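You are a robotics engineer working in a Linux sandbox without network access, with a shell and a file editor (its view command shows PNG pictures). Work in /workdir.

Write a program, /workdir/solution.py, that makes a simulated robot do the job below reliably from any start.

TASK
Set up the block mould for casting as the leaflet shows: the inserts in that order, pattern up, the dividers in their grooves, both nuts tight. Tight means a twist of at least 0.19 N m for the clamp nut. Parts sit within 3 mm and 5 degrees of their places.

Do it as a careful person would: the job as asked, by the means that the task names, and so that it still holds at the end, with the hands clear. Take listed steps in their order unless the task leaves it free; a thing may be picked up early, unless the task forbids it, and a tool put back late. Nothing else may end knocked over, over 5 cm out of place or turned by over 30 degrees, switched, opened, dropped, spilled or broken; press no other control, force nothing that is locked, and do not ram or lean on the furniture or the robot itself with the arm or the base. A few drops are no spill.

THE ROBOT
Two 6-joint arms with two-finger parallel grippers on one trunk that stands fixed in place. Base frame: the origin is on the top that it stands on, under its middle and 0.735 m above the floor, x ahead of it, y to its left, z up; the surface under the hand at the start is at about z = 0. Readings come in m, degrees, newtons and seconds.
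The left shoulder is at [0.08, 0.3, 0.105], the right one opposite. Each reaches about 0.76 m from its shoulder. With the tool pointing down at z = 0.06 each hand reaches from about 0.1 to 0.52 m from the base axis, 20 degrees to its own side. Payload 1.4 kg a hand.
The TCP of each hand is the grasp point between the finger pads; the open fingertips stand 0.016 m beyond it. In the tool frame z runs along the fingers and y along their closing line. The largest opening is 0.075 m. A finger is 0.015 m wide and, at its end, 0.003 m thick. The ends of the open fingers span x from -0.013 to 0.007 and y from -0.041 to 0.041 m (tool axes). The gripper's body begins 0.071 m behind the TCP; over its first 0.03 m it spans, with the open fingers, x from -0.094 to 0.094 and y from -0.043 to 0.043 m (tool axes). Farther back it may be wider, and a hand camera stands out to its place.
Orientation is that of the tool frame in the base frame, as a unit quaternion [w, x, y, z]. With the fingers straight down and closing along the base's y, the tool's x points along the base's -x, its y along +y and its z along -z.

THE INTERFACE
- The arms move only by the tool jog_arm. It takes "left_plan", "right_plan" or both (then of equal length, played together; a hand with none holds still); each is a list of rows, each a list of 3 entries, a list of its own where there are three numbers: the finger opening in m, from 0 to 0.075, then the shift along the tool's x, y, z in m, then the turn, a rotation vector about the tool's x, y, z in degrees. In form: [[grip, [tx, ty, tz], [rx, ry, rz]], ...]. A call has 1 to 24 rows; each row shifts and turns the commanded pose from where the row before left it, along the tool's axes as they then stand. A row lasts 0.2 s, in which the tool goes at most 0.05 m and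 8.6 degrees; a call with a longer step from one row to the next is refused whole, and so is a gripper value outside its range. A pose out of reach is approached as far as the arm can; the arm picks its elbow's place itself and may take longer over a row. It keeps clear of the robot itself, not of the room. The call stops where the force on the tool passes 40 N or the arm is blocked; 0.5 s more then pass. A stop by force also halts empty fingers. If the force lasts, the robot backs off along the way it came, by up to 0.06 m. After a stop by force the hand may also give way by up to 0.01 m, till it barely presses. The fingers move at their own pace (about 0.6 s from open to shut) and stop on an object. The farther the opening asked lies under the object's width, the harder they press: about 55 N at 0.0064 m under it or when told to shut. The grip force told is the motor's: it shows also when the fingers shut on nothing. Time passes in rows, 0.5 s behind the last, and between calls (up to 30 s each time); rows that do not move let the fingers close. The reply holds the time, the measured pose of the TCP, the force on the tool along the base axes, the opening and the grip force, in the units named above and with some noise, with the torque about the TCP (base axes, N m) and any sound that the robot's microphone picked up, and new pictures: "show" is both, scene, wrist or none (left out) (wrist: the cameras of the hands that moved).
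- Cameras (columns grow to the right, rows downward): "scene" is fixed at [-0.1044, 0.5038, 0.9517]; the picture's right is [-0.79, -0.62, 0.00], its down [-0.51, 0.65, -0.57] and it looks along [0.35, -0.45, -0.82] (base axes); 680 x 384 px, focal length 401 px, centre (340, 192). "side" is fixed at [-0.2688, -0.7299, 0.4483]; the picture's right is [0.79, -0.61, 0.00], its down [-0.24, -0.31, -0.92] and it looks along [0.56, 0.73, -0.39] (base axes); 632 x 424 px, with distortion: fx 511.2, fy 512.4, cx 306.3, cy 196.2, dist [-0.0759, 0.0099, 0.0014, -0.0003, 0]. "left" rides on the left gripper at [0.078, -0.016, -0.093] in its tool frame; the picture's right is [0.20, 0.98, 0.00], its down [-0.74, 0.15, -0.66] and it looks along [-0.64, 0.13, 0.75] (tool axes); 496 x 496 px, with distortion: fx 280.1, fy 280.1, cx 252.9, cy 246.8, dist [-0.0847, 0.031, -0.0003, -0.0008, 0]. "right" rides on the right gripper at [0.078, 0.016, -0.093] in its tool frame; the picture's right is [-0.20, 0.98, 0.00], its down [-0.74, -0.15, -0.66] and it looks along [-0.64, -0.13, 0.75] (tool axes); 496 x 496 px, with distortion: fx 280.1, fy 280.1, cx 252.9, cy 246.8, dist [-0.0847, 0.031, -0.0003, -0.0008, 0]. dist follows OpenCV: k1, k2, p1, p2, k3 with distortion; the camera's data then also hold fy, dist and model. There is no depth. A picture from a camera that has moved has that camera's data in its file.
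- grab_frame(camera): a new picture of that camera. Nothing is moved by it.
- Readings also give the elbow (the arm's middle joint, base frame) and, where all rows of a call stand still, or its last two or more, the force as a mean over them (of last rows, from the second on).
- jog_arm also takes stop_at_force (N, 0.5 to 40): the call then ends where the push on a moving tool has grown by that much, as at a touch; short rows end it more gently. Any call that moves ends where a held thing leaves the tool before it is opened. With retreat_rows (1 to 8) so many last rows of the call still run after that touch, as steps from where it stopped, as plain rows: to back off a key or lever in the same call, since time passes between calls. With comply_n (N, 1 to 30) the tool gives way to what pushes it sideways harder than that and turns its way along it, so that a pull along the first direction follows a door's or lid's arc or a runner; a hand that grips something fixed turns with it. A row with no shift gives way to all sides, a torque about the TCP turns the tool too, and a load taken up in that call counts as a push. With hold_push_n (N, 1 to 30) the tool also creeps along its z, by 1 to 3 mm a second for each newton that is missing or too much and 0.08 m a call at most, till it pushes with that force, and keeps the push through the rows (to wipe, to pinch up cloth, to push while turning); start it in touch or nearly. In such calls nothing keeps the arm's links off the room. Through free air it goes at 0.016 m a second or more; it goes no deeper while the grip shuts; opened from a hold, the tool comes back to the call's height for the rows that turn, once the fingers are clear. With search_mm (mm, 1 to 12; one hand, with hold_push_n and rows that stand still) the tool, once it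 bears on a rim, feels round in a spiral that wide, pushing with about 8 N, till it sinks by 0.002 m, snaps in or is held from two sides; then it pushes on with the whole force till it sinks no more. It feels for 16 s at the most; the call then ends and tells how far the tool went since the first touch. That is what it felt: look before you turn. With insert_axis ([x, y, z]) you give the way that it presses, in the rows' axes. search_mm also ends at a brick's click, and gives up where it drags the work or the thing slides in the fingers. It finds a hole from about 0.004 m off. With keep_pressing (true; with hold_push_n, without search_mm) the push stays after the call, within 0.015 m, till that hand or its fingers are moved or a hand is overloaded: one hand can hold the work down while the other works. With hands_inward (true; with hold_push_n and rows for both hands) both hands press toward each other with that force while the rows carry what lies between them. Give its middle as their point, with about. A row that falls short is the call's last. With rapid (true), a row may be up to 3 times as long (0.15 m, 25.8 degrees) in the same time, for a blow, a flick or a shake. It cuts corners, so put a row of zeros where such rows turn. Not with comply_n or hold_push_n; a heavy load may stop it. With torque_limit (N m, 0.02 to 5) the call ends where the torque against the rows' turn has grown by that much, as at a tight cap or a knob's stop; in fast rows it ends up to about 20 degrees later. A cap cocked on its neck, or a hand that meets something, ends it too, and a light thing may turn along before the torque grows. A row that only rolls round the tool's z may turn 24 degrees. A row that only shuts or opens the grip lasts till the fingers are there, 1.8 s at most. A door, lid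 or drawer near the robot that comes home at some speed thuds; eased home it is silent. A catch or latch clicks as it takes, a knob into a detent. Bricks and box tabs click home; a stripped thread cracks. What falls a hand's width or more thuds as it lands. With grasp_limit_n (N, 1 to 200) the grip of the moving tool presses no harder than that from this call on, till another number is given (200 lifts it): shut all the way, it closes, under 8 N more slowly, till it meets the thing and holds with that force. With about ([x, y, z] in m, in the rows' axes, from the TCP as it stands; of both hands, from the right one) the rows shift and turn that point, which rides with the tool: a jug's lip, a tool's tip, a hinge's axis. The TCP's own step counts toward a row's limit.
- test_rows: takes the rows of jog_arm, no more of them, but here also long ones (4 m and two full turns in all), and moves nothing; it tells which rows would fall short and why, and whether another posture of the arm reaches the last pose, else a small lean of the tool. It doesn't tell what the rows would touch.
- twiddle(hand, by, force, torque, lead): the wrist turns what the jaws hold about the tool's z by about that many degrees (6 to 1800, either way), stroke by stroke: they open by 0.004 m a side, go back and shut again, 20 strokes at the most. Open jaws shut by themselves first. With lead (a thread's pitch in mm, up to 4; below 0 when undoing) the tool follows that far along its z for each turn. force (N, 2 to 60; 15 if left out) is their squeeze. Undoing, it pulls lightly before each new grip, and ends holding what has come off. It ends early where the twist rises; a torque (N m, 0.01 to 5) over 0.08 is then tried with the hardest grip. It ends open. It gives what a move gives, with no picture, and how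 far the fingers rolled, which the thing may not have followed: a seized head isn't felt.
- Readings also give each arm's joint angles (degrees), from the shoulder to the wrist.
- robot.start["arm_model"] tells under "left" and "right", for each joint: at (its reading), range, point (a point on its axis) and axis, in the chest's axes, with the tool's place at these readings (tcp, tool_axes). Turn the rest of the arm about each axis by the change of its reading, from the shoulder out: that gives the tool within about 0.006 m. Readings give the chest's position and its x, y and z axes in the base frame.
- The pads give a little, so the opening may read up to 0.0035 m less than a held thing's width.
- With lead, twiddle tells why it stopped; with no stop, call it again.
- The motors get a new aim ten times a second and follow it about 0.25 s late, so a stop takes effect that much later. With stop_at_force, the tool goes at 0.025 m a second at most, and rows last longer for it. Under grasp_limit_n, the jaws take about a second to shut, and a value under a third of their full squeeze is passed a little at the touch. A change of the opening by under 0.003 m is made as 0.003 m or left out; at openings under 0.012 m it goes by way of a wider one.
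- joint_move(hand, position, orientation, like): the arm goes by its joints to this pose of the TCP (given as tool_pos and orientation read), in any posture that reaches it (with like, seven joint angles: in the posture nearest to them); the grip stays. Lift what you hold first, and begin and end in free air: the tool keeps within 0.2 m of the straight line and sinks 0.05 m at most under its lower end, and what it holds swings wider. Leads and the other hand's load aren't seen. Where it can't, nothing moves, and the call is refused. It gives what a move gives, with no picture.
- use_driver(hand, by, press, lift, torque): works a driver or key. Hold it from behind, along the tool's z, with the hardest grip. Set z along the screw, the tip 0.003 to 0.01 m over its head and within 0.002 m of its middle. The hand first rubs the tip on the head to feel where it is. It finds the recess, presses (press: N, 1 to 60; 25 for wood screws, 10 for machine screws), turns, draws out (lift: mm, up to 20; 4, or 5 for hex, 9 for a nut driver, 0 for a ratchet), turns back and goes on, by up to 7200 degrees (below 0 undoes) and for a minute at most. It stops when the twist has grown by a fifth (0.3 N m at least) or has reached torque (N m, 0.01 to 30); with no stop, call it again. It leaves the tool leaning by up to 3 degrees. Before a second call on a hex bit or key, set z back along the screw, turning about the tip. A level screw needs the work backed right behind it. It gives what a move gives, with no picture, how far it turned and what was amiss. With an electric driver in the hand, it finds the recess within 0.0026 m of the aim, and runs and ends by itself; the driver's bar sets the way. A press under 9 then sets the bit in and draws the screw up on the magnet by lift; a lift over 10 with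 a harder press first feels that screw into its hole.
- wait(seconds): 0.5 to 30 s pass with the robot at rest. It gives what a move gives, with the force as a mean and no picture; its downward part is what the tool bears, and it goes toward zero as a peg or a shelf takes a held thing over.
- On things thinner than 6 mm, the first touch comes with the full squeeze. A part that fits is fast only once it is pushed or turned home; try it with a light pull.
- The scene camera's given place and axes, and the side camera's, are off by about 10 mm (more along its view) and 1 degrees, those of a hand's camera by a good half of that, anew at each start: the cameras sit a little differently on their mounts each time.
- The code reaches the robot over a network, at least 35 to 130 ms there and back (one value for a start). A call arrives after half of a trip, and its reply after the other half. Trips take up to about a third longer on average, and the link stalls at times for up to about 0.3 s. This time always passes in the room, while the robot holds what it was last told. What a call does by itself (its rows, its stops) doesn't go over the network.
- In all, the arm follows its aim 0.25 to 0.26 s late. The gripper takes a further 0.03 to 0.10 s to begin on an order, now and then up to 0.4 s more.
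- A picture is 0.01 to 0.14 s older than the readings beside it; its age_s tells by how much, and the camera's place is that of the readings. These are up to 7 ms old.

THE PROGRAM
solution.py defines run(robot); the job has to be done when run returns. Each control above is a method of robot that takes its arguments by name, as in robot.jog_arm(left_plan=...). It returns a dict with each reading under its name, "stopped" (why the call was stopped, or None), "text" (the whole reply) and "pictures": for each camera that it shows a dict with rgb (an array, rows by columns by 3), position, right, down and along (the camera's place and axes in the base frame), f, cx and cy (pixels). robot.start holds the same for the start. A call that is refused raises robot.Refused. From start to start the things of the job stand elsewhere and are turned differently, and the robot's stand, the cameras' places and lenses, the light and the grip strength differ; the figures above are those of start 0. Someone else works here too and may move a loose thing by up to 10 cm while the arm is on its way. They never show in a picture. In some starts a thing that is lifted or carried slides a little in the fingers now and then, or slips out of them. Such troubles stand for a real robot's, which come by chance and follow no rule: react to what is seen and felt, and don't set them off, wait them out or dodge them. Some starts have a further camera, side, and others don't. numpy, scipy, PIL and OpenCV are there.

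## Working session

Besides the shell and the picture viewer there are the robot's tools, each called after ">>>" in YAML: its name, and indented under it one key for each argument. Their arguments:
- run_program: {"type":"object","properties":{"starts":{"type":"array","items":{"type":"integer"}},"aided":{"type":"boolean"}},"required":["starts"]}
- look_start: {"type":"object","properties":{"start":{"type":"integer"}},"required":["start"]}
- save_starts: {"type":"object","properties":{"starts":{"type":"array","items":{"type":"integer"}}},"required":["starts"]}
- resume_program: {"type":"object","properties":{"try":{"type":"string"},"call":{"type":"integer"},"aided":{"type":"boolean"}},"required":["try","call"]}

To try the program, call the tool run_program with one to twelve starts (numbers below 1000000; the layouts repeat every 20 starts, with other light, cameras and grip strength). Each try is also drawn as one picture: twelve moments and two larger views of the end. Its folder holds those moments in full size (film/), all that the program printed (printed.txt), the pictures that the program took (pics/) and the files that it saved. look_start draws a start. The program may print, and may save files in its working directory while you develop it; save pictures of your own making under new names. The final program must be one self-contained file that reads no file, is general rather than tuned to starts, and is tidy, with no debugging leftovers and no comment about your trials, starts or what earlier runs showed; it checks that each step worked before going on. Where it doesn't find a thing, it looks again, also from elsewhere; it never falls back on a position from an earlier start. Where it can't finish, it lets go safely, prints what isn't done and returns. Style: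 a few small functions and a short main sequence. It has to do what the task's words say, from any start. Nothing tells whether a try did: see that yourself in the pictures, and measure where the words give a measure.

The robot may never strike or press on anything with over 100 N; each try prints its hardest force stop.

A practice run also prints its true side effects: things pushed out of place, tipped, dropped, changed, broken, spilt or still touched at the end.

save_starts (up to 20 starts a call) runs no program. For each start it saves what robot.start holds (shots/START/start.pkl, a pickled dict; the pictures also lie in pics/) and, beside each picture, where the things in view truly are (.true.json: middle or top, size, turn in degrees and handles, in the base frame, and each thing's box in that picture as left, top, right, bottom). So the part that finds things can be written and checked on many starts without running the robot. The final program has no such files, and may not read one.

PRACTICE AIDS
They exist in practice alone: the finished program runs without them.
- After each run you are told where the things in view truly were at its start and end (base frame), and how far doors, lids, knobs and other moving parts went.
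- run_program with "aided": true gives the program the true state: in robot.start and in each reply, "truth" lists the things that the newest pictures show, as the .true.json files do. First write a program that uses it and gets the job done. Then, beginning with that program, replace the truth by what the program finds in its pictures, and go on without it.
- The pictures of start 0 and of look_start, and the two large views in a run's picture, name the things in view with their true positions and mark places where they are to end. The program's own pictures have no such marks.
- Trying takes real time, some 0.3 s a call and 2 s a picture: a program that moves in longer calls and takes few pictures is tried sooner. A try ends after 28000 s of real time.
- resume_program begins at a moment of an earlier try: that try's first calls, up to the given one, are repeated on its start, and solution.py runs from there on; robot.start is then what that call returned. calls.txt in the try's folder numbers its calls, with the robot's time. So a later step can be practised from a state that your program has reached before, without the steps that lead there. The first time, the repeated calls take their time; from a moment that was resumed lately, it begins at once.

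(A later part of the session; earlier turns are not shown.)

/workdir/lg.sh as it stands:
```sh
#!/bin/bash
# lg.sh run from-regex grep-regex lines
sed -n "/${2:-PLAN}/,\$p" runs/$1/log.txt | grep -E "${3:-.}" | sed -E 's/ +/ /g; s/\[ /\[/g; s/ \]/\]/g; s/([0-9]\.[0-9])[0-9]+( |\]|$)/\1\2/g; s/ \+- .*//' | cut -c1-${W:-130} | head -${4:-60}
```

```bash
cd /workdir; for s in 16 23 24 25 29 30 33 34 37 38 39 40; do echo "== $s"; grep -E "wrench|TROUBLE|SWEEP|CHECKPOINT 1[34]" runs/028_start$s/log.txt | sed -E 's/ +/ /g' | cut -c1-150 | head -24; done
```

```text
== 16
SWEEP left 19 pitch 28
 wrench [0.11 0.1 0.18 0.25 0.12 0.15 0.2 0.2 0.24 0.24 0.32 0.32 0.38 0.38 0.43 0.45 0.47 0.57]
SWEEP left 23 pitch 7
 wrench [ 0.11 0.18 0.23 0.13 0.06 0.01 -0.07 -0.01 0.14 0.18 0.22 0.26 0.22 0.3 0.34 0.38 0.37 0.42 0.46 0.52]
CHECKPOINT 13 nut call 750 t 1366.0
== 23
TROUBLE the rail does not go in TRUE [2.8 1.5 2.1] tilt 1 dyaw -0.3
TROUBLE the fingers met something TRUE [-0.7 -8.1 2.9] tilt 0 dyaw 0.2
SWEEP right 21 pitch 7
 wrench [0.14 0.17 0.21 0.19 0.23 0.3 0.3 0.29 0.32 0.36 0.35 0.41 0.45 0.39 0.38 0.39 0.36 0.34 0.25 0.24]
 wrench [-0.05 -0.01 -0.09 -0.09 0.02 0.18 0.29 0.42 0.43 0.51]
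SWEEP right 23 pitch 0
 wrench [0.1 0.22 0.21 0.21 0.21 0.24 0.26 0.28 0.31 0.5 ]
CHECKPOINT 13 nut call 993 t 1672.0
== 24
TROUBLE the nut is not in its place TRUE [-28.2 5.1 -43.9] tilt 90
SWEEP right 19 pitch 28
 wrench [0.1 0.19 0.2 0.18 0.2 0.22 0.22 0.22 0.27 0.23 0.36 0.46 0.36 0.41 0.44 0.51]
TROUBLE the nut is not where it was TRUE [-0.8 -0.5 0. ] tilt 90
TROUBLE the nut is not where it was TRUE [-2.3 2.3 1.2] tilt 90
TROUBLE the nut is not where it was TRUE [-1.1 0.4 -1.6] tilt 90
TROUBLE the nut is not where it was TRUE [-0. -0.4 -1.4] tilt 90
== 25
TROUBLE the rail does not go in TRUE [ 0.8 12. 4. ] tilt 1 dyaw -179.9
SWEEP left 23 pitch 7
 wrench [0.1 0.11 0.09 0.01 0.02 0.13 0.16 0.22 0.23 0.29 0.25 0.28 0.29 0.34 0.34 0.39 0.42 0.46 0.48 0.47]
 wrench [0.23 0.44 0.53]
SWEEP left 23 pitch 0
 wrench [ 0.07 0.16 0.22 0.06 0.06 0. -0.06 0.12 0.21 0.2 0.2 0.22 0.19 0.22 0.26 0.37 0.27 0.35 0.55]
CHECKPOINT 13 nut call 1033 t 1870.9
== 29
SWEEP left 19 pitch 28
 wrench [0.1 0.1 0.11 0.18 0.23 0.15 0.06 0.11 0.08 0.13 0.13 0.15 0.21 0.32 0.26 0.26 0.12 0.15 0.06 0.09]
 wrench [-0.08 0.12 0.26 0.24 0.35 0.38 0.47 0.47 0.53]
SWEEP left 21 pitch 7
 wrench [ 0.12 0.2 0.24 0.24 0.26 0.28 0.29 0.33 0.32 0.33 0.27 0.25 0.22 0.21 0.16 0.09 0.02 0.01 -0.09 -0.06]
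 wrench [0.2 0.34 0.42 0.46 0.46 0.49]
CHECKPOINT 13 nut call 852 t 1443.3
== 30
SWEEP left 23 pitch 7
 wrench [0.12 0.14 0.18 0.26 0.26 0.29 0.29 0.31 0.39 0.34 0.41 0.47 0.49]
TROUBLE the nut is not in the fingers TRUE [ 5. -1. -1.7] tilt 0
SWEEP left 23 pitch 0
 wrench [0.05 0.11 0.14 0.17 0.27 0.27 0.29 0.27 0.35 0.38 0.36 0.45 0.41 0.43 0.48 0.52]
CHECKPOINT 13 nut call 870 t 1241.9
== 33
TROUBLE the fingers met something TRUE [1.7 0.3 0.8] tilt 0 dyaw -0.3
TROUBLE a pose is out of reach TRUE [-0.7 0.5 1.9] tilt 0
TROUBLE the nut does not go in TRUE [-1.4 -1.1 -0.5] tilt 2
TROUBLE the nut does not go in TRUE [ 0.7 0.9 -1.3] tilt 3
TROUBLE the nut does not go in TRUE [-0.6 0.3 -1.5] tilt 4
TROUBLE the nut does not go in TRUE [-0.7 -0.3 -1. ] tilt 3
TROUBLE in putting back
SWEEP left 5 pitch 7
TROUBLE the nut is not in the fingers TRUE [ 0. -0.7 0.5] tilt 0
SWEEP left 5 pitch 0
 wrench [ 0.15 0.21 0.13 0.14 -0.04 -0.07 0.14 0.17 0.23 0.23 0.23 0.25 0.26 0.23 0.37 0.31]
 wrench [0.15 0.37 0.32 0.33 0.39 0.39 0.53]
TROUBLE the nut is not where it was TRUE [-3.6 0.3 1.6] tilt 0
TROUBLE the nut is not where it was TRUE [12.1 1.4 27.4] tilt 0
TROUBLE a pose is out of reach TRUE [ 6.2 -24.6 -3.3] tilt 43
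TROUBLE the fingers met something TRUE [1.7 1.3 2.9] tilt 90
TROUBLE the fingers met something TRUE [ 2.9 -20.8 2.4] tilt 90
TROUBLE a pose is out of reach TRUE [-0. -2.3 1.8] tilt 90
TROUBLE the nut is not in the fingers TRUE [ 0.3 -8.8 -2.8] tilt 90
== 34
TROUBLE the fingers met something TRUE [ 2. -2.1 -1.9] tilt 12 dyaw 0.5
TROUBLE the pyramid insert is not in the fingers TRUE [ 2.3 -2.5 -1.1] tilt 12 dyaw -0.6
TROUBLE the pyramid insert is not in the fingers TRUE [ 2.6 -2.8 -1.2] tilt 12 dyaw -0.7
TROUBLE the pyramid insert is not in the fingers TRUE [ 2.5 -2.3 -1. ] tilt 12 dyaw -0.6
TROUBLE the pyramid insert is not in the fingers TRUE [ 2.6 -1.8 -1.4] tilt 12 dyaw -0.5
TROUBLE the pyramid insert is not in the fingers TRUE [ 3. -2.3 -1.4] tilt 12 dyaw -0.5
TROUBLE the pyramid insert is not in the fingers TRUE [ 2.6 -1.4 -1.1] tilt 12 dyaw -0.4
TROUBLE the pyramid insert is not in the fingers TRUE [ 2.6 -1.4 -1. ] tilt 12 dyaw -0.2
TROUBLE the fingers met something TRUE [ 2.2 -1. -2. ] tilt 12 dyaw -0.5
== 37
TROUBLE the ring insert is not where it was TRUE [-67.8 -4.6 -4.2] tilt 0 dyaw -3.3
TROUBLE the ring insert does not go in TRUE [0.1 9.1 1.1] tilt 15 dyaw 0.9
TROUBLE the ring insert does not go in TRUE [ 0.6 13.6 0.5] tilt 34 dyaw -0.7
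TROUBLE the fingers met something TRUE [0.8 1.2 1.2] tilt 0 dyaw -0.1
SWEEP left 23 pitch 7
 wrench [0.11 0.17 0.19 0.23 0.23 0.27 0.29 0.28 0.28 0.34 0.39 0.45 0.41 0.47 0.45 0.51]
SWEEP left 23 pitch 0
 wrench [ 0.13 0.25 0.34 0.29 0.29 0.32 0.32 0.33 0.29 0.31 0.27 0.32 0.29 0.18 0.15 0.13 0.03 -0.04 -0.17 0.07]
 wrench [0.2 0.39 0.41 0.47 0.5 ]
CHECKPOINT 13 nut call 1053 t 1677.0
== 38
TROUBLE the fingers met something TRUE [-1.4 -4.4 1.7] tilt 0 dyaw 0.1
TROUBLE the divider does not go in TRUE [ 0.1 0.3 -0.3] tilt 7 dyaw 0.5
SWEEP right 19 pitch 21
 wrench [ 0.2 0.17 0.13 0.2 0.24 0.24 0.24 0.18 0.18 0.15 0.13 0.04 -0.03 -0.09 0.01 0.13 0.21 0.26 0.37 0.35]
 wrench [0.24 0.28 0.4 0.39 0.48 0.47 0.5 ]
SWEEP right 23 pitch 7
 wrench [ 0.12 0.15 0.17 0.19 0.13 0.12 0.08 0.02 -0.04 -0.08 0.03 0.16 0.15 0.22 0.24 0.22 0.34 0.36 0.39 0.37]
 wrench [0.15 0.41 0.47 0.41 0.49]
CHECKPOINT 13 nut call 1054 t 1756.9
== 39
TROUBLE a pose is out of reach TRUE [-0.5 1.7 -6.4] tilt 0 dyaw 0.3
TROUBLE the fingers met something TRUE [0.5 0.7 0.5] tilt 0 dyaw -0.3
TROUBLE the fingers met something TRUE [-0.6 0.5 0.6] tilt 0 dyaw -0.2
TROUBLE the fingers met something TRUE [-1.5 0.1 1.8] tilt 0 dyaw -0.7
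TROUBLE the rail does not go in TRUE [1.8 1.9 1.4] tilt 2 dyaw 0.4
TROUBLE the fingers met something TRUE [-5.1 -5. 2.9] tilt 0 dyaw 0.3
SWEEP right 19 pitch 21
 wrench [ 0.07 0.18 0.21 0.17 0.19 0.18 0.37 0.31 0.3 0.32 0.35 0.34 0.19 0.23 0.19 0.11 0.04 0. -0.01 -0.09]
 wrench [0.16 0.28 0.5 ]
SWEEP right 23 pitch 7
 wrench [0.11 0.21 0.1 0.3 0.24 0.3 0.29 0.36 0.36 0.43 0.42 0.48 0.55]
CHECKPOINT 13 nut call 1111 t 1955.4
== 40
SWEEP left 19 pitch 28
 wrench [0. 0.06 0.09 0.1 0.11 0.08 0.07 0.08 0.05 0.1 0.02 0.12 0.13 0.11 0.14 0.11 0.09 0.12 0.26 0.25]
 wrench [0.2 0.28 0.17 0.13 0.15 0.29 0.46 0.58]
SWEEP left 21 pitch 7
 wrench [0.13 0.13 0.17 0.26 0.24 0.21 0.29 0.28 0.3 0.34 0.39 0.39 0.49]
CHECKPOINT 13 nut call 975 t 1518.6
```

```bash
cd /workdir; W=170 ./lg.sh 028_start24 "CHECKPOINT 11" "PLAN|inspect|pick|closed|held|off|down|RETRY|RESULT|TROUBLE|MOULD|SOUND|jog|seen|SWEEP|CHECK" 75
```

```text
CHECKPOINT 11 clamp bar call 489 t 868.1
PLAN nut (True, 'right', array([-6.43, 0. , 18.27, 0. , 152. , 0.]), array([405.96, -97.58, 69.5 , 0. , 0. , 12.7]))
 inspect v123 fit 0.6 [0.6] [-1.7 4.4 -0.5 1.6 -0.6 -0.]
 pick v124 fit 0.5 tilt 3 TRUE [-14.3 3.5 3.9] tilt 0
 closed 24.1 59.2 [-0. 0. 1.3 0. 0.1 0.]
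 held fit 0.3 0.3 v125 0 [-0.3 -0.1 1.0 -0. 0.4 0.] TRUE [-14.1 1.3 3.6] tilt 2
 held fit 0.2 0.2 v126 1 [-0.2 -0.0 1.3 0.0 -0.0 -0.0] TRUE [-11.2 -3.9 5.9] tilt 3
 off [-3.0 -0.2 6.6 0.3 0.5 -0.2] 3.6
 held fit 0.1 0.2 v127 1 [-0.2 -0.0 1.0 0.0 0.0 -0.0] TRUE [-11.3 -3.3 5.8] tilt 3
 off [-0.3 1.4 0.6 -0.0 0.1 0.0] 1.4
 held fit 0.2 0.2 v128 1 [-0.1 -0.1 1.0 0.0 -0.1 -0.0] TRUE [-12. -3.2 6.5] tilt 2
 off [0.3 1.1 -0.0 0.1 -0.2 -0.0] 1.2
 held fit 0.2 0.2 v129 1 [-0.4 -0.0 1.0 0.0 0.3 -0.0] TRUE [-11.3 -3. 6.4] tilt 3
 off [0.2 -0.0 -0.9 -0.1 0.6 -0.0] 0.3
 down 0 [0.2 0.6 8.1 -0.0 0.1 0.1] [1.6, 1.1, -0.1]
 down 0 [-0.2 0.1 1.3 0.2 -0.0 0.0] [0.6, 0.3, 0.3]
 held fit 0.2 0.3 v130 1 [5.6 -0.0 -7.7 -0.0 3.9 0.0] TRUE [-1.6 -0.8 1.8] tilt 2
RESULT nut v131 0.0 0.0 proud 8.1 [0.3 -0.1 7.9 -0.2 -0.9 -0.] TRUE [-28. 5. -36.] tilt 90
TROUBLE the nut is not in its place TRUE [-28.2 5.1 -43.9] tilt 90
MOULD [0. 0. 0. 0. 0. 0.]
 seen v133 nut 0.6 0.5 tilt 90 0 TRUE [0.2 -0.5 0.] tilt 90
PLAN nut (True, 'right', array([-3.25, 3.25, 19.63, 63.86, 154.18, -7.8]), array([405.96, -97.58, 69.5 , 0. , 0. , 72.7]))
 inspect v134 fit 0.8 [0.8] [0.1 -6.5 -1.7 -0.7 -0.6 0.]
 pick v135 fit 0.6 tilt 1 TRUE [1.4 4.5 1.8] tilt 0
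 closed 24.1 59.2 [-0.9 0. 0.2 -0. -0.6 0.]
 held fit 0.7 0.7 v136 0 [-0.5 -0.1 0.3 0.0 -1.1 0.] TRUE [0.8 4.9 1.2] tilt 1
 held fit 0.7 0.7 v137 1 [-0.3 -0.0 0.1 -0.0 0.1 0.0] TRUE [-0.6 -0.6 2.4] tilt 1
 off [-3.3 -1.4 9.1 0.5 1.3 -0.5] 4.5
 held fit 0.7 0.8 v138 1 [0.0 -0.1 -0.2 -0.0 0.0 0.0] TRUE [-0.5 -0.6 2.] tilt 2
 off [-0.0 2.6 -2.4 0.3 0.1 0.2] 2.7
 held fit 0.7 0.8 v139 1 [-0.1 -0.1 -0.0 -0.0 0.0 0.0] TRUE [-0.2 -0. 1.3] tilt 2
 off [0.0 -0.2 -0.8 0. 0.2 -0.] 0.3
 down 0 [-0.2 -0.3 7.4 -0. -0. 0.0] [1.5, 1.8, 1.6]
 down 0 [0.1 -0.9 4.5 -0.1 -0.2 -0.1] [1.8, 1.7, 3.3]
 down 0 [0.4 -0.9 4.5 -0.5 -0.6 -0.0] [1.6, 1.4, 3.3]
 held fit 0.8 0.8 v140 1 [-0.6 -0.1 -0.3 -0. 3.2 0.] TRUE [-0.3 -0.3 1.5] tilt 0
RESULT nut v141 0.6 0.6 proud -1.2 [0.0 0.5 -1.8 2.6 1.3 0.] TRUE [-0. 0. -0.] tilt 0
SWEEP right 19 pitch 28
 jog right 19 {'torque_limit': 0.2} F [0.7, 1.5, 1.6] t 1165.3 | stopped in row 19 (right hand): the torque grew by the amount asked; the commanded pose is now the measur
CHECKPOINT 12 nut call 741 t 1195.0
PLAN nut (False, 'left', array([-6.31, 0. , 18.39, 157.43, -0. , 87.2]), array([254.35, 31.01, 12.5 , 23.41, 12.92, -120.4]))
 inspect v159 fit 0.4 [] [-0.9 0.7 0.4 1.1 1.4 -0.]
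TROUBLE the nut is not where it was TRUE [-0.8 -0.5 0.] tilt 90
MOULD [0. 0. 0. 0. 0. 0.]
 seen v161 nut 0.5 0.4 tilt 98 0 TRUE [-2.3 2.3 1.2] tilt 90
PLAN nut (False, 'right', array([-6.31, 0. , 18.39, 157.43, -0. , 87.2]), array([243.21, -149.79, 12.5 , 6.19, 21.41, -31.8]))
 inspect v162 fit 0.4 [] [-0.0 -0.3 -0.3 -0.2 -0.7 0.0]
TROUBLE the nut is not where it was TRUE [-2.3 2.3 1.2] tilt 90
MOULD [0. 0. 0. 0. 0. 0.]
 seen v164 nut 0.5 0.5 tilt 78 0 TRUE [0.3 -2.6 2.6] tilt 90
 seen v164 nut 0.7 0.6 tilt 45 1 TRUE [1.4 0.6 -0.4] tilt 0
PLAN nut (False, 'right', array([-8.69, -2.33, 9. , -11.77, 89.44, 11.7]), array([241.32, -87.17, 22.6 , 25.25, 87.4 , -25.2]))
 inspect v165 fit 0.4 [0.5] [-4.4 -2.5 -0.3 -4.2 7.0 0.]
PLAN nut (False, 'left', array([-4.69, -2.71, 25.61, -146.69, -39.3 , -69.9]), array([255.4 , 29.87, 12.5 , 29.11, 7.2 , -149.7]))
 inspect v166 fit 0.4 [] [0.9 0.0 0.4 0.5 1.7 -0.]
TROUBLE the nut is not where it was TRUE [-1.1 0.4 -1.6] tilt 90
MOULD [0. 0. 0. 0. 0. 0.]
 seen v169 nut 0.5 0.6 tilt 96 0 TRUE [-0. -0.4 -1.4] tilt 90
PLAN nut (False, 'right', array([-5.24, -1.4 , 19.11, -155.56, -20.48, -74.2]), array([242.02, -208.69, 12.5 , 11.94, 19.78, -61.4]))
 inspect v170 fit 0.1 [] [0.6 0.4 0.2 3.0 -0.0 0.]
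TROUBLE the nut is not where it was TRUE [-0. -0.4 -1.4] tilt 90
MOULD [0. 0. 0. 0. 0. 0.]
```

```bash
cd /workdir; cat ov.py; python3 ov.py 028_start24 3 1 0 123 124 125 126 130 131; grep -E "v12[345] " runs/028_start24/log.txt | sed -E 's/ +/ /g' | cut -c1-140; grep -E "seen.*nut|KNOWN nut" runs/028_start24/log.txt | head
```

```text
"""ov.py run cols zoom crop n n n : overlay the logged matches"""
from lib import *
R=load(sys.argv[1]);z=float(sys.argv[3]);crop=int(sys.argv[4]);ims=[]
for n in sys.argv[5:]:
    r=R[int(n)];v=mkview(r)
    im=cv2.resize((255*(v.rgb[...,::-1].clip(0,255)/255)**.7).astype(np.uint8),None,fx=z,fy=z,interpolation=cv2.INTER_CUBIC)
    for k,(name,P,sh) in enumerate(r['matches']):
        for p in (P+.5)*z-.5: cv2.circle(im,tuple(int(x) for x in np.rint(p*8)),5,(0,255,0) if name=='fixture' else [(255,255,0),(0,255,255),(255,0,255)][k%3],-1,cv2.LINE_AA,3)
    if crop:
        c=v.pixels(carry(r['pose'],np.array([[0,0,.025]])))[0]*z;h=int(crop*z/2);x,y=np.clip(c-h,0,SIZE*z-2*h).astype(int);im=im[y:y+2*h,x:x+2*h].copy()
    else: im=im[:int(420*z)].copy()
    cv2.putText(im,n,(4,16),0,.6,(255,255,255),2);ims.append(im)
mont(ims,int(sys.argv[2]))
 v123 nut n42 0.68 [-1.87 4.19 -0.51 1.6 -0.69 -0. ] +- [1.22 0.19 0.99 1.3 1.22 2.5 ]
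 v123 nut n50 0.70 [-10.66 4.34 6.39 2.48 3.08 -0.01] +- [0.85 0.18 0.73 1.17 1.05 2.5 ]
 v123 nut n39 0.46 [ 1.57 -0.28 -2.44 0.96 20.46 -0.05] +- [1.37 0.26 1.1 2.31 1.03 9.81]
 v123 nut n42 0.49 [ 0.69 -0.32 -3.8 2.84 14.06 0.11] +- [1.23 0.67 1.08 1.8 1.19 9.9 ]
 v123 nut n35 0.45 [ 2.26 0.01 -3.17 14.6 0.03 0.51] +- [0.8 1.11 1.04 1.18 1.96 9.63]
 v123 nut n34 0.44 [-0.44 0.6 -0.72 3.94 11.08 0.26] +- [1.1 0.76 1.05 1.74 1.49 9.74]
 v123 nut n50 0.60 [-2.32 2.32 -0.01 10.59 -0.57 -1.21] +- [1.51 0.82 0.13 0.85 1.43 9.73]
 v123 nut n47 0.55 [-1.28 1.83 -0.45 10.45 1.35 -0.62] +- [1.54 0.83 0.15 1.01 1.51 9.82]
 v123 nut n19 0.33 [ -0.7 1.21 -0.83 -19.32 6.15 -0.02] +- [0.34 0.9 1.84 2.44 3.28 9.83]
 v123 nut n45 0.52 [ 1.64 -1. -1.16 -14.74 4.73 -0.3 ] +- [1.58 0.63 0.12 1.12 1.71 9.84]
 v123 nut n37 0.40 [ 1.58 0.33 -0.81 -8.41 7.96 0.23] +- [1.03 0.2 1.25 1.76 2.01 9.3 ]
 v123 nut n32 0.44 [ 2.27 1.18 1.17 4.82 26.02 0.13] +- [1.14 1.61 0.19 2.86 1.53 9.64]
 v123 nut n34 0.51 [-2.51 -0.19 2.84 -1.72 13.9 0.61] +- [0.92 0.22 1.25 2.14 1.83 9.84]
 v123 nut n34 0.58 [ 1.5 -0.93 -0.91 13.18 0.7 -0.05] +- [0.96 0.51 1.13 1.72 2.28 8.83]
 inspect v123 fit 0.69 [0.68] [-1.78 4.41 -0.5 1.6 -0.69 -0. ]
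 v124 nut n42 0.59 [ 2.27 -0.7 2.72 -0.11 0.63 0. ] +- [1.12 0.25 0.68 1.03 0.84 1. ]
 pick v124 fit 0.59 tilt 3 TRUE [-14.3 3.5 3.9] tilt 0
 v125 nut n24 0.43 [-0.3 -0.13 -0.24 -0. 0.35 0. ] +- [0.48 0.21 0.65 0.3 0.69 0.3 ]
 v125 nut n31 0.55 [-13.36 0.04 -5.87 -0.01 15.74 0. ] +- [1.21 0.23 1.34 0.3 1. 0.3 ]
 held fit 0.31 0.33 v125 0 [-0.35 -0.13 1.05 -0. 0.49 0. ] TRUE [-14.1 1.3 3.6] tilt 2
  seen v20 nut 0.86 0.64 tilt 4 0 TRUE [-14.6   7.   12. ] tilt 0
  seen v22 nut 0.85 0.68 tilt 1 0 TRUE [-3.3  3.3  3.7] tilt 0
  seen v23 nut 0.83 0.69 tilt 2 1 TRUE [-1.8 -1.5  2.9] tilt 0
  seen v24 nut 0.87 0.64 tilt 5 1 TRUE [-22.6  -3.6  12.2] tilt 0
KNOWN nut 0.64 tilt 4 TRUE [-14.6   7.   12. ] tilt 0
KNOWN nut 0.69 tilt 2 TRUE [-1.8 -1.5  2.9] tilt 0
  seen v133 nut 0.69 0.55 tilt 90 0 TRUE [ 0.2 -0.5  0. ] tilt 90
  seen v161 nut 0.54 0.46 tilt 98 0 TRUE [-2.3  2.3  1.2] tilt 90
  seen v164 nut 0.51 0.50 tilt 78 0 TRUE [ 0.3 -2.6  2.6] tilt 90
  seen v164 nut 0.73 0.61 tilt 45 1 TRUE [ 1.4  0.6 -0.4] tilt 0
```

View /workdir/v/a.png

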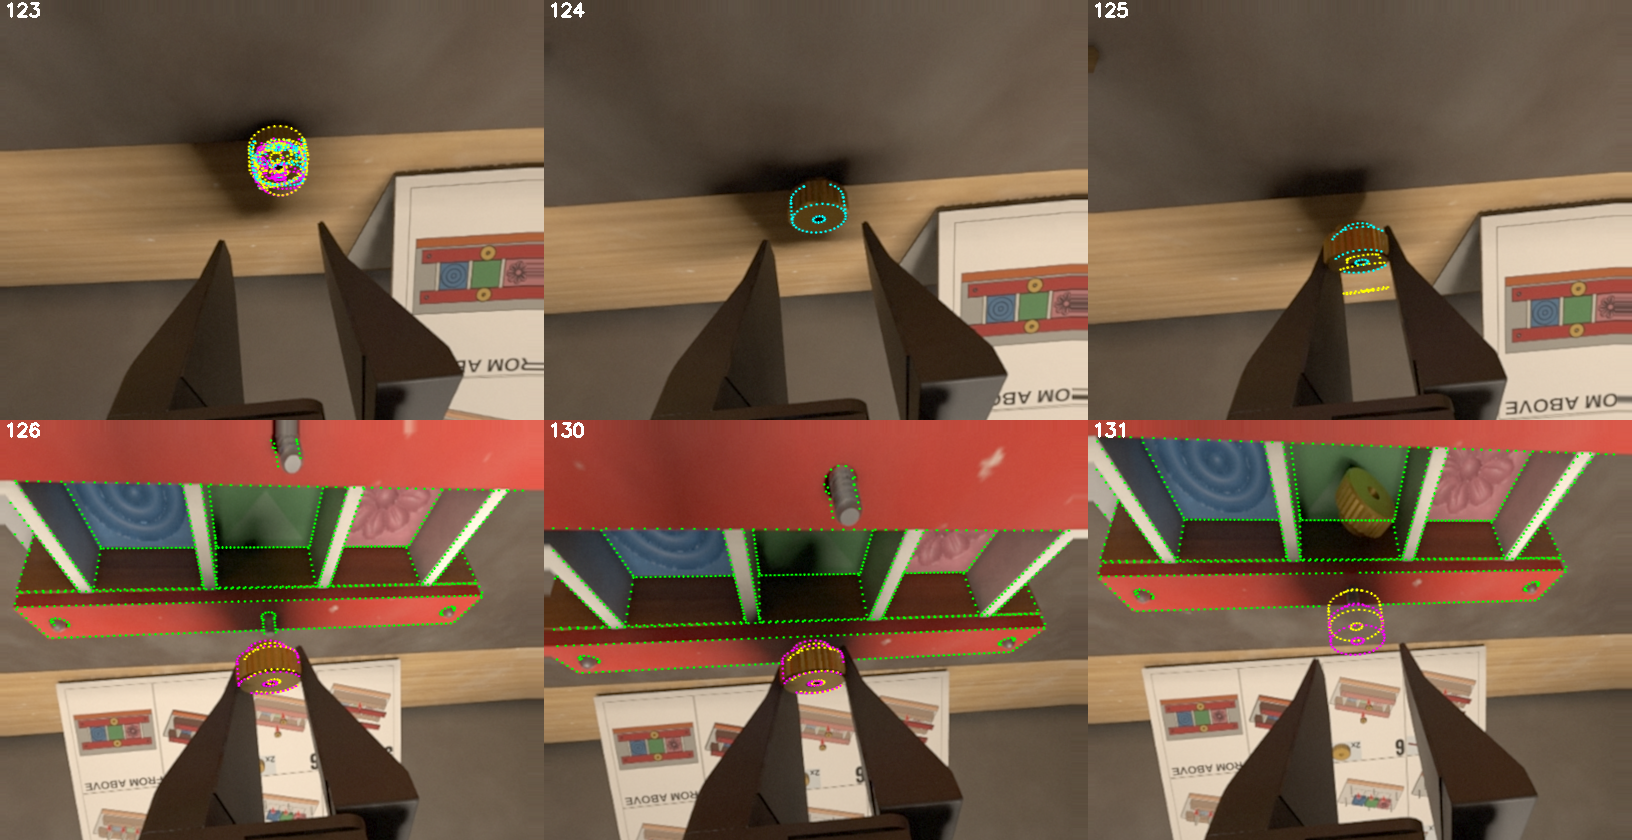

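```bash
cd /workdir; W=150 ./lg.sh 028_start33 "CHECKPOINT 11" "PLAN|inspect|pick|closed|held|off|down|RETRY|RESULT|TROUBLE|MOULD|SOUND|jog|SWEEP|CHECK|fixture" 70; grep -E "PLATE|BEARINGS|mount" runs/028_start33/log.txt | cut -c1-170
```

```text
CHECKPOINT 11 clamp bar call 470 t 837.7
PLAN nut (True, 'right', array([-0.63, -0.36, 20.81, -166.49, -44.61, -29.3]), array([429.03, 35.59, 69.5 , 0. , 0. , 77.4]))
 inspect v118 fit 0.8 [0.9] [-9.6 3.6 -3.7 -2.7 0.8 -0.0]
 pick v119 fit 0.9 tilt 1 TRUE [-1. 1.6 4.5] tilt 0
 closed 25.0 54.0 [-1.1 0. 1.9 -0. -0. -0.]
 held fit 0.7 0.8 v120 0 [-0.9 0.0 -0.2 0.0 3.9 0.] TRUE [-0.5 1.9 1.6] tilt 0
 v121 fixture n649 0.7 [1.1 -3.7 -0.4 -0.6 0.7 -0.4]
 held fit 0.8 0.8 v121 1 [-0.8 0.1 -0.1 0.0 3.2 0.] TRUE [-2.3 -0.3 1.8] tilt 5
 off [-2.7 -5.2 9.6 -0.5 1.6 -0.4] 6.6
 v122 fixture n541 0.6 [-0.2 1.3 0.0 0.4 0.0 0.0]
 held fit 0.8 0.8 v122 1 [-0.9 0.1 -0.1 0.0 3.5 0.0] TRUE [-1.5 -0.2 1.3] tilt 4
 off [-0.1 1.4 2.1 -0.5 -0.3 0.0] 1.5
 v123 fixture n562 0.7 [-0.0 0.7 -0.3 0.1 -0.2 -0.0]
 held fit 0.8 0.8 v123 1 [-1. 0.1 -0.1 0.0 3.5 0.0] TRUE [-0.7 0.9 1.5] tilt 4
 off [0.0 0.2 -1.0 -0.2 -0.0 -0.1] 0.4
 down 0 [-0.4 -1.1 6.5 -0.1 -0.0 -0.0] [5.0, 3.0, 1.0]
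 down 0 [-0.1 -1.0 4.7 -0.2 -0.3 -0.1] [5.0, 2.4, 3.8]
 v124 fixture n510 0.6 [-0.4 0.2 -0.2 0.1 0.1 0.0]
 held fit 0.8 0.8 v124 1 [-1.8 0.1 -0.2 0.0 5.3 0.0] TRUE [-0.8 0.6 1.9] tilt 0
TROUBLE a pose is out of reach TRUE [-0.7 0.5 1.9] tilt 0
 v125 fixture n903 0.7 [-0.4 0.0 1.3 0.2 -0.0 -0.2]
MOULD [0. 0. 0. 0. 0. -0.]
 v126 fixture n763 0.6 [0.9 -2.5 2.3 0.0 0.2 0.2]
PLAN nut (True, 'right', array([3.93, 3.93, 19.01, 156.63, 64.88, -29.0]), array([429.03, 35.59, 69.5 , -0. , -0. , -177.5]))
 inspect v127 fit 0.8 [0.8] [-3.6 1.7 -1.7 3.8 1.4 0.]
 pick v128 fit 0.7 tilt 3 TRUE [-1.6 2.2 2.] tilt 0
 closed 25.7 53.7 [-0.0 -0. 0.7 -0. -0.3 -0.]
 held fit 0.7 0.8 v129 0 [-0.7 0.0 0.8 0.0 -0.2 -0.] TRUE [-1.6 2.1 2.] tilt 0
 v130 fixture n668 0.7 [0.4 1.1 0.8 -0.5 0.0 -0.0]
 held fit 0.7 0.7 v130 1 [-0.6 0.1 0.7 0.0 -0.4 -0.0] TRUE [-1.3 0.1 -0.5] tilt 2
 off [-2.3 2.1 8.9 0.3 0.3 -0.6] 4.2
 v131 fixture n644 0.6 [0.3 0.7 0.4 0.1 0.0 0.]
 held fit 0.7 0.7 v131 1 [-0.6 0.1 0.6 0. 0.1 -0.] TRUE [-1.1 -0.5 -0.8] tilt 2
 off [-2.1 0.4 7.2 -0.0 0.6 0.0] 3.1
 v132 fixture n669 0.7 [-0.2 0.1 -0.1 -0.1 -0.0 -0.0]
 held fit 0.7 0.7 v132 1 [-0.6 0.1 0.7 0. 0.2 -0.] TRUE [-0.8 0.3 -0.9] tilt 3
 off [-1.9 -0.7 7.3 -0.5 1. -0.0] 3.0
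 v133 fixture n644 0.7 [0.1 -0.1 0.2 -0.1 0.1 0.0]
 held fit 0.7 0.7 v133 1 [-0.7 0.1 0.7 0. 0.3 -0.] TRUE [-0.9 -0.5 -0.8] tilt 3
 off [-1.9 -1.6 7.3 -0.8 0.8 -0.0] 3.4
 down 0 [-2.9 -1.6 22.7 -0.7 0.9 0.0] [-2.0, -2.3, 4.5]
 down 1 [-3.0 -1.9 22.6 -0.8 1. -0.] [-1.5, -2.5, 7.2]
 down 2 [-3.4 -1.8 22.3 -1.1 1.2 -0.0] [-3.8, -4.1, 6.8]
 down 3 [-3.0 -2.3 22.4 -1.4 1.4 0.1] [-1.1, -0.8, 8.9]
 v134 fixture n662 0.7 [-0. -0.8 1.0 0.1 0.0 -0.0]
 held fit 0.7 0.7 v134 1 [-0.7 0.1 0.7 0.0 0.7 -0.0] TRUE [-0.9 -0.5 -0.9] tilt 3
RETRY nut TRUE [1. 2. 22.5] tilt 3
 v135 fixture n622 0.6 [0.3 0.8 -1.1 0.0 -0.0 -0.0]
 held fit 0.7 0.5 v135 1 [-0.9 0.1 0.8 0.0 0.4 -0.0] TRUE [-1.1 -0.7 -0.6] tilt 2
 v136 fixture n618 0.6 [0. -0. 0. 0. -0.0 -0.0]
 held fit 0.7 0.4 v136 1 [-1.0 0.1 0.9 0.0 0.5 -0.0] TRUE [-1.2 -0.7 -0.6] tilt 2
 off [-1.1 -1.7 7.0 -0.1 0.0 0.1] 2.9
 v137 fixture n681 0.7 [-0.2 -1.2 0.1 -0.0 -0.0 0.1]
 held fit 0.7 0.7 v137 1 [-1.1 0.1 1.1 0.0 0.6 -0.0] TRUE [-1.2 -0.3 -0.6] tilt 2
 off [-1.3 -2.3 7.0 -0.6 0.6 0.1] 3.4
 v138 fixture n667 0.7 [0.2 0.4 0.6 0.1 0.0 -0.1]
 held fit 0.7 0.5 v138 1 [-1.1 0.1 1.0 0.0 0.7 -0.0] TRUE [-1.4 -1.6 -0.7] tilt 3
 off [-1.5 -2.7 7.1 -1.1 0.5 -0.0] 3.8
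 v139 fixture n652 0.7 [0.1 0.1 0.5 0.0 0.1 0.0]
 held fit 0.7 0.7 v139 1 [-1.2 0.1 1.0 0.0 0.8 -0.0] TRUE [-1.6 -1. -0.7] tilt 3
 off [-1.7 -3.0 7.1 -0.9 0.7 -0.0] 4.1
 down 0 [-3.0 -2.4 23.2 -1.1 0.9 -0.0] [-1.7, -0.4, 10.2]
 down 1 [-3.1 -2.4 23.2 -1.1 1.0 0.2] [-0.3, -0.2, 12.2]
 down 2 [-3.2 -2.6 23.1 -1.2 1.0 0.1] [-0.8, 0.5, 14.9]
 down 3 [-3.1 -2.4 22.8 -1.4 1.0 0.0] [-3.9, -2.8, 11.4]
 v140 fixture n655 0.7 [0.0 -1.4 0.3 -0.0 -0. 0.1]
 held fit 0.7 0.7 v140 1 [-1.2 0.1 0.9 0.0 1.5 -0.0] TRUE [-0.9 -1.1 -0.7] tilt 3
RETRY nut TRUE [1. 2. 22.5] tilt 3
 v141 fixture n656 0.7 [-0.1 -0.1 -0.7 0.0 0.0 -0.0]
 held fit 0.6 0.6 v141 1 [-1.3 0.1 0.9 0.0 1.4 -0.0] TRUE [-1.6 -0.8 -0.6] tilt 2
mount left 0.9999999999999999 [-7.02  1.96 -3.49  0.1   0.01 -0.15]
BEARINGS left 5 True [ 2.18  0.38  0.94  3.86 -2.29  2.59] [ 14.36 -40.72   0.65] [ 0.01 -0.05]
mount right 0.9925061942231406 [-5.76  2.22  1.31 -0.06 -0.59 -0.67]
BEARINGS right 4 True [ 1.54  0.69 -0.75 -1.51  1.53  0.41] [  8.88 -35.18   1.12] [ 0.04 -0.08]
PLATE [0.39 0.03 0.02] 2.4906211538906984 [0.38, 0.06, 0.045]
  jog left 5 {'torque_limit': 0.2} F [3.8, -0.3, 3.4] t 3016.0 | stopped in row 5 (left hand): the torque grew by the amount asked; the commanded pose is now the measured
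```

```bash
cd /workdir; grep -E "seen v12[56]" runs/028_start33/log.txt; for s in 23 25 39; do echo "=== $s"; W=110 ./lg.sh 028_start$s "CHECKPOINT 3" "PLAN|inspect|pick|closed|off|down|RETRY|RESULT|TROUBLE|SOUND|jog|CHECKPOINT 5" 400 | sed '/CHECKPOINT 5/q' | awk '/PLAN/{n=0} {n++; if(n<19||/TROUBLE|RESULT|RETRY/)print}' | head -52; done
```

```text
  seen v126 nut 0.78 0.64 tilt 3 0 TRUE [-12.6 -12.3  12.6] tilt 0
  seen v126 nut 0.75 0.61 tilt 122 0 TRUE [12.8 -0.7 32.5] tilt 0
=== 23
PLAN rail (True, 'left', array([-2. , 4.6 , 37.55, 119.84, 119.84, -14.7]), array([380.63, -68.52, 21.5 , 0. ,
 inspect v65 fit 0.9 [0.9 0.8] [-1.9 4.9 -1.8 1.0 0.0 0.4]
 pick v66 fit 0.8 tilt 1 TRUE [2.3 -3.3 1.2] tilt 0 dyaw -0.1
 closed 21.7 50.8 [0.1 0. -0.9 -0. 0.1 0.]
 off [-2.7 -0.9 6.2 -1.0 -0.2 0.0] 3.7
 off [-0.9 0.8 -3.9 0.3 0.4 0.1] 1.8
 off [0.4 -0.7 3.3 -0.0 -0.3 -0.0] 1.3
 off [-0.1 -0.1 -0.5 0.1 0.1 -0.1] 0.5
 down 0 [0.4 -0.1 58.7 0.0 0.1 0.7] [-1.8, 3.0, -1.9]
 down 0 [2.0 -0.8 56.2 -0.3 -0.3 -0.2] [-0.3, -0.3, 1.3]
 down 0 [3.2 -2.3 56.0 -0.9 -0.6 0.5] [0.5, -0.2, 4.7]
 down 1 [1.7 -0.1 55.4 -0.6 -0.5 -0.3] [-1.6, 1.0, 2.5]
 down 2 [1.4 0.7 54.7 -0.7 -0.8 1.1] [-2.2, 0.6, 3.2]
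 down 3 [2.6 0.5 54.7 -1.1 -1.0 -0.6] [-3.4, 3.6, 2.8]
RETRY rail TRUE [4. 1. 59.5] tilt 1 dyaw -1.0
 off [0.1 0.8 9.0 -0.1 -0.1 0.0] 2.9
 off [-1.2 1.4 -4.7 0.5 0.7 -0.0] 2.7
 off [-0.3 -1.0 1.6 -0.1 -0.0 -0.2] 1.4
RETRY rail TRUE [3. 2. 59.5] tilt 1 dyaw 1.0
RETRY rail TRUE [3. 0. 59.5] tilt 1 dyaw 0.0
RETRY rail TRUE [4. 2. 59.5] tilt 1 dyaw -1.0
RETRY rail TRUE [2. -1. 59.5] tilt 1 dyaw 1.0
RETRY rail TRUE [4. 2. 59.5] tilt 1 dyaw -1.0
TROUBLE the rail does not go in TRUE [2.8 1.5 2.1] tilt 1 dyaw -0.3
PLAN rail (True, 'left', array([-2. , 18.6 , 37.55, 119.84, 119.84, -14.7]), array([380.63, -68.52, 21.5 , 0. 
 inspect v95 fit 0.9 [0.9 0.8] [-0.1 -3.5 -3.1 -0.6 -0.0 -0.0]
 pick v96 fit 0.9 tilt 0 TRUE [1.8 -4.4 1.] tilt 0 dyaw -0.2
 closed 21.7 50.8 [-1.3 0. 0.4 -0. -0.4 -0.]
 off [-2.5 -0.1 4.9 -0.8 0.3 -0.1] 3.5
 off [-0.5 1.5 -2.0 0.4 0.1 0.1] 1.7
 off [-0.4 -0.1 -1.6 0.0 0.1 -0.0] 0.7
 down 0 [0.1 0.1 56.8 0.2 0.1 -0.4] [-0.7, 0.4, -1.4]
 down 0 [2.4 -1.1 55.6 -0.6 -0.6 0.2] [-0.9, -0.8, -1.1]
 down 1 [0.8 -0.6 54.8 -0.4 -0.5 -0.1] [-1.6, 1.9, 0.5]
 down 2 [1.7 -0.3 55.3 -0.7 -0.9 0.1] [0.6, -0.3, 6.2]
 down 3 [1.9 0.1 54.6 -0.9 -0.9 0.1] [-0.4, 0.3, 3.3]
RETRY rail TRUE [3. 2. 59.5] tilt 0 dyaw 0.0
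 off [0.0 1.1 8.7 -0.1 -0.2 0.1] 3.0
 off [-0.0 1.2 -3.4 0.5 0.1 0.1] 1.8
 off [-1.7 -0.1 -0.8 0.1 0.1 -0.2] 2.1
 off [1.3 -0.9 -0.1 0.0 -0.1 -0.0] 1.5
 down 0 [1.9 -0.9 62.0 -0.1 -0.2 0.3] [0.3, -1.2, 1.0]
RETRY rail TRUE [3. 1. 59.5] tilt 1 dyaw 1.0
RESULT rail v109 0.9 0.9 proud -0.0 [-0.3 -0.2 -0.1 -0.0 0.2 0.1] TRUE [0. 0. 0.5] tilt 0 dyaw 0.0
PLAN rail (True, 'left', array([-2. , -4.6 , 37.55, -119.84, 119.84, 14.7]), array([304.64, -69.25, 21.5 , -0.
 inspect v110 fit 0.9 [0.7 0.8] [1.0 54.1 -3.2 -0.0 0.5 0.5]
 pick v111 fit 0.9 tilt 0 TRUE [-0.7 -8.1 2.9] tilt 0 dyaw 0.2
TROUBLE the fingers met something TRUE [-0.7 -8.1 2.9] tilt 0 dyaw 0.2
PLAN rail (True, 'left', array([-2. , -4.6 , 37.55, -119.84, 119.84, 14.7]), array([304.64, -69.25, 21.5 , -0.
 inspect v114 fit 0.9 [0.8 0.8] [3.2 -0.9 -3.2 -0.2 0.0 -0.3]
 pick v115 fit 0.9 tilt 1 TRUE [-1. -6.4 3.1] tilt 0 dyaw 0.3
 closed 21.7 51.2 [-0.6 0. 1.2 -0. -0.0 -0.]
=== 25
PLAN rail (True, 'left', array([-2. , 4.6 , 37.55, 119.84, 119.84, -14.7]), array([372.71, 46.34, 21.5 , 0. , 
 inspect v52 fit 0.8 [0.8 0.8] [-2.1 -6.8 3.6 0.3 -1.3 -0.2]
 pick v53 fit 0.8 tilt 1 TRUE [-1.7 -2.4 -6.1] tilt 0 dyaw 0.7
 closed 21.7 57.2 [0.2 0. 0.3 -0. 0.0 -0.]
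 off [-3.5 -1.5 -3.4 0.7 1.3 0.2] 4.4
 off [-1.0 1.2 1.0 0.1 -0.4 -0.2] 2.0
 off [1.0 -0.5 -0.4 0.3 0.0 0.0] 1.2
 down 0 [-0.0 -0.4 59.8 0.0 0.1 0.5] [0.1, 0.2, 0.0]
 down 0 [-0.0 0.2 54.5 -0.0 0.1 -0.2] [-1.1, 0.5, -1.7]
 down 0 [-0.6 0.1 48.3 -0.0 0.3 0.2] [-0.1, -0.2, -0.1]
 down 0 [-1.0 -0.7 43.4 0.1 0.4 -0.2] [-1.5, 0.6, -2.6]
 down 0 [-2.3 0.3 36.6 0.1 0.4 0.0] [0.0, -0.1, -1.2]
 down 0 [-2.8 0.2 30.7 0.0 0.5 -0.1] [-0.8, 0.3, -0.3]
 down 0 [-2.7 0.5 23.9 0.1 0.5 0.1] [-0.7, -0.8, -1.4]
 down 0 [-3.2 0.3 18.8 0.1 0.6 -0.1] [-0.3, 0.7, -1.0]
 down 0 [-2.7 0.6 15.3 0.0 0.4 0.1] [1.0, -0.7, 2.0]
 down 0 [-2.8 0.2 15. -0.0 0.4 0.0] [1.1, -2.2, 5.3]
 down 1 [-2.9 0.5 14.5 0.0 0.2 0.0] [0.6, -1.8, 6.0]
RETRY rail TRUE [-0. 1. 13.5] tilt 1 dyaw 0.0
RETRY rail TRUE [4. 1. 59.5] tilt 1 dyaw 1.0
RETRY rail TRUE [4. 1. 59.5] tilt 1 dyaw -1.0
RETRY rail TRUE [1. 1. 13.5] tilt 1 dyaw 0.0
RETRY rail TRUE [4. 0. 59.5] tilt 1 dyaw 1.0
RESULT rail v76 0.6 0.6 proud -20.2 [0.9 0.5 -22.0 0.8 -0.9 0.3] TRUE [-0. 1. 0.5] tilt 0 dyaw 0.0
PLAN rail (True, 'left', array([-2. , -2.69, 37.4 , -123.66, 123.66, 7.5]), array([296.73, 48.24, 21.5 , 0. , 
 inspect v77 fit 0.6 [0.6 0.6] [2.1 11.1 -3.8 -1.8 0.4 0.0]
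 pick v78 fit 0.6 tilt 2 TRUE [1.6 -6. 3.8] tilt 0 dyaw 179.3
 closed 21.5 57.4 [0.0 0. 1.0 -0. -0.1 -0.]
 off [-0.8 -2.1 3.2 0.0 0.3 0.4] 3.0
 off [-0.3 1.4 1.2 0.1 0.4 0.1] 1.5
 off [2.0 9. -2.7 0.7 -0.3 -0.2] 9.4
 off [-0.9 -6.1 0.1 -0.2 0.0 0.0] 6.2
 down 0 [0.0 0.0 59.2 -0.0 0.0 -0.4] [1.5, -1.2, -1.2]
 down 0 [-0.2 -0.4 56.2 0.4 0.4 0.0] [1.6, -1.3, 1.0]
 down 0 [-1.1 1.0 55.9 0.7 0.4 -0.1] [-1.5, 0.4, 2.6]
 down 1 [-0.9 2.0 55.8 1.3 1.2 -0.0] [1.5, -1.3, 4.5]
 down 2 [-1.2 2.6 55.7 1.4 1.3 -0.3] [0.6, -0.6, 7.5]
 down 3 [-1.1 1.9 55.4 1.7 1.4 -0.4] [0.5, -1.5, 7.5]
RETRY rail TRUE [2. -0. 59.5] tilt 3 dyaw 179.0
 off [-0.7 -2.7 7.5 0.4 0.4 -0.2] 3.7
 off [-0.3 1.7 0.0 -0.5 -0.1 0.4] 2.2
 off [-0.1 22.0 -0.1 0.7 0.0 -0.3] 22.1
RETRY rail TRUE [1. 1. 59.5] tilt 3 dyaw 179.0
RETRY rail TRUE [3. 2. 59.5] tilt 2 dyaw 179.0
RETRY rail TRUE [2. -46. 60.5] tilt 2 dyaw -179.0
RETRY rail TRUE [3. 11. 59.5] tilt 3 dyaw -180.0
RETRY rail TRUE [2. 12. 59.5] tilt 3 dyaw 179.0
TROUBLE the rail does not go in TRUE [0.8 12. 4.] tilt 1 dyaw -179.9
PLAN rail (True, 'left', array([-2. , -2.69, 37.4 , -123.66, 123.66, 7.5]), array([296.73, 48.24, 21.5 , 0. , 
 inspect v111 fit 0.8 [0.8 0.7] [1.7 2.5 -6.2 -0.3 -0.1 -0.3]
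 pick v112 fit 0.8 tilt 2 TRUE [2.8 -3.9 5.] tilt 0 dyaw 0.3
 closed 21.5 57.0 [-1.3 0. -0.1 -0. -0.3 -0.]
=== 39
PLAN rail (True, 'left', array([-2. , 22.17, 37.12, 111.63, 111.63, -27.8]), array([431.56, -104.99, 21.5 , 0.
 inspect v107 fit 0.8 [0.8 0.8] [-5.6 1.5 -5.6 0.0 0.1 0.6]
 pick v108 fit 0.8 tilt 3 TRUE [-1.6 2.4 4.3] tilt 0 dyaw 0.4
 closed 21.6 59.2 [-0.4 0. 1.1 -0. -0.0 0.]
 off [-4.9 2.7 -3.1 0.4 0.9 0.7] 7.0
 off [-1.6 2.8 -6.6 0.8 0.7 0.0] 4.1
 off [0.4 0.5 -2.0 0.1 0.0 0.1] 1.1
 down 0 [1.6 1.1 55.1 -0.0 0.1 0.6] [0.1, 0.4, -0.6]
 down 0 [1.6 1.0 54.4 -0.3 -0.4 -0.2] [-1.9, 2.5, -0.8]
 down 1 [1.3 -0.4 54.7 -0.8 -0.4 0.9] [0.6, -1.9, 3.8]
 down 2 [0.7 -0.3 53.6 -0.6 -0.3 -0.6] [-4.1, 3.4, 0.4]
 down 3 [2. -1.3 53.8 -1.1 -0.7 1.4] [-1.3, 1.2, 3.1]
RETRY rail TRUE [5. 2.7 59.5] tilt 1 dyaw 1.0
 off [-1.6 3.2 7.6 -0.3 0.2 0.2] 4.3
 off [-0.2 0.1 -2.4 0.3 0.2 0.0] 0.9
 down 0 [1.6 0.2 60.5 -0.2 -0.2 -0.5] [-3.8, 3.3, -2.8]
 down 0 [2.0 -0.0 55.2 0. -0.1 0.6] [-0.8, 2.0, -2.6]
 down 0 [1.8 -0.0 54.3 -0.3 -0.3 -0.2] [-3.7, 2.4, -2.2]
RETRY rail TRUE [6. -1.3 59.5] tilt 2 dyaw 1.0
RETRY rail TRUE [6. -0.3 59.5] tilt 1 dyaw 0.0
RETRY rail TRUE [6. 1.7 59.5] tilt 1 dyaw -1.0
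RETRY rail TRUE [6. -0.3 59.5] tilt 1 dyaw -1.0
RETRY rail TRUE [4. 0.7 59.5] tilt 1 dyaw -1.0
TROUBLE the rail does not go in TRUE [1.8 1.9 1.4] tilt 2 dyaw 0.4
PLAN rail (True, 'left', array([-2. , 9.79, 36.54, 107.28, 107.28, -33.8]), array([431.56, -104.99, 21.5 , 0. 
 inspect v138 fit 0.9 [0.9 0.8] [-3.6 -5.5 0.4 -0.0 -1.1 0.3]
 pick v139 fit 0.8 tilt 1 TRUE [-1.6 3.2 -1.2] tilt 0 dyaw 0.7
 closed 21.6 59.1 [0.1 0. -1.1 -0. 0.0 0.]
 off [2.1 3.6 0.7 0.4 0.7 0.2] 4.4
 off [0.4 1.8 -5.7 0.7 0.5 0.0] 2.9
 off [-0.4 -0.6 -0.5 -0.1 0.2 0.0] 0.9
 down 0 [-0.7 0.0 61.6 -0.0 0.3 0.1] [-0.4, 0.1, -1.2]
 down 0 [0.9 -0.8 60.5 -0.2 -0.3 0.2] [4.2, -2.0, 0.3]
 down 1 [1.5 0.5 56.7 -0.0 0.0 0.2] [-2.3, 2.0, -2.4]
 down 0 [2.5 -0.0 57.4 -0.4 -0.6 -0.0] [-1.6, 1.5, -1.7]
 down 1 [1.9 -0.0 56.9 -0.5 -0.4 0.3] [-2.3, 2.2, -1.3]
 down 2 [2.9 -0.1 57.6 -0.7 -0.8 -0.1] [0.5, -2.2, 1.2]
 down 3 [2.1 0.0 56.5 -1.0 -0.5 0.8] [-1.9, 2.1, 0.0]
RETRY rail TRUE [3. 2.7 59.5] tilt 1 dyaw 1.0
 off [0.3 1.1 10.3 -0.3 -0. 0.3] 3.6
 off [-2.8 -0.3 -0.3 0.2 0.2 -0.3] 3.4
 off [-0.4 -0.4 -1.1 0.0 -0.0 0.0] 0.7
RETRY rail TRUE [5. 1.7 59.5] tilt 1 dyaw 1.0
RESULT rail v153 0.8 0.5 proud -1.1 [0.1 49.1 -4.1 1.4 0.9 0.0] TRUE [1. 0.6 0.5] tilt 0 dyaw 0.0
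PLAN rail (True, 'left', array([-2. , 7.57, 37.46, -115.82, 115.82, 21.4]), array([355.58, -106.56, 21.5 , -0.
 inspect v154 fit 0.7 [0.8 0.8] [-0.0 1.9 -4.8 -0.2 -0.1 1.0]
PLAN rail (True, 'left', array([-2. , -6.43, 37.46, -115.82, 115.82, 21.4]), array([355.58, -106.56, 21.5 , -0
 inspect v155 fit 0.9 [0.8 0.8] [0.1 1.1 -2.7 -0.0 0.2 -0.1]
 pick v156 fit 0.9 tilt 1 TRUE [-5.1 -5. 2.9] tilt 0 dyaw 0.3
TROUBLE the fingers met something TRUE [-5.1 -5. 2.9] tilt 0 dyaw 0.3
PLAN rail (True, 'left', array([-2. , -46.6 , 37.55, -119.84, 119.84, 14.7]), array([355.58, -106.56, 21.5 , -
 inspect v159 fit 0.9 [0.9 0.8] [1.7 -1.8 -3.4 -0.3 0.2 -0.1]
```

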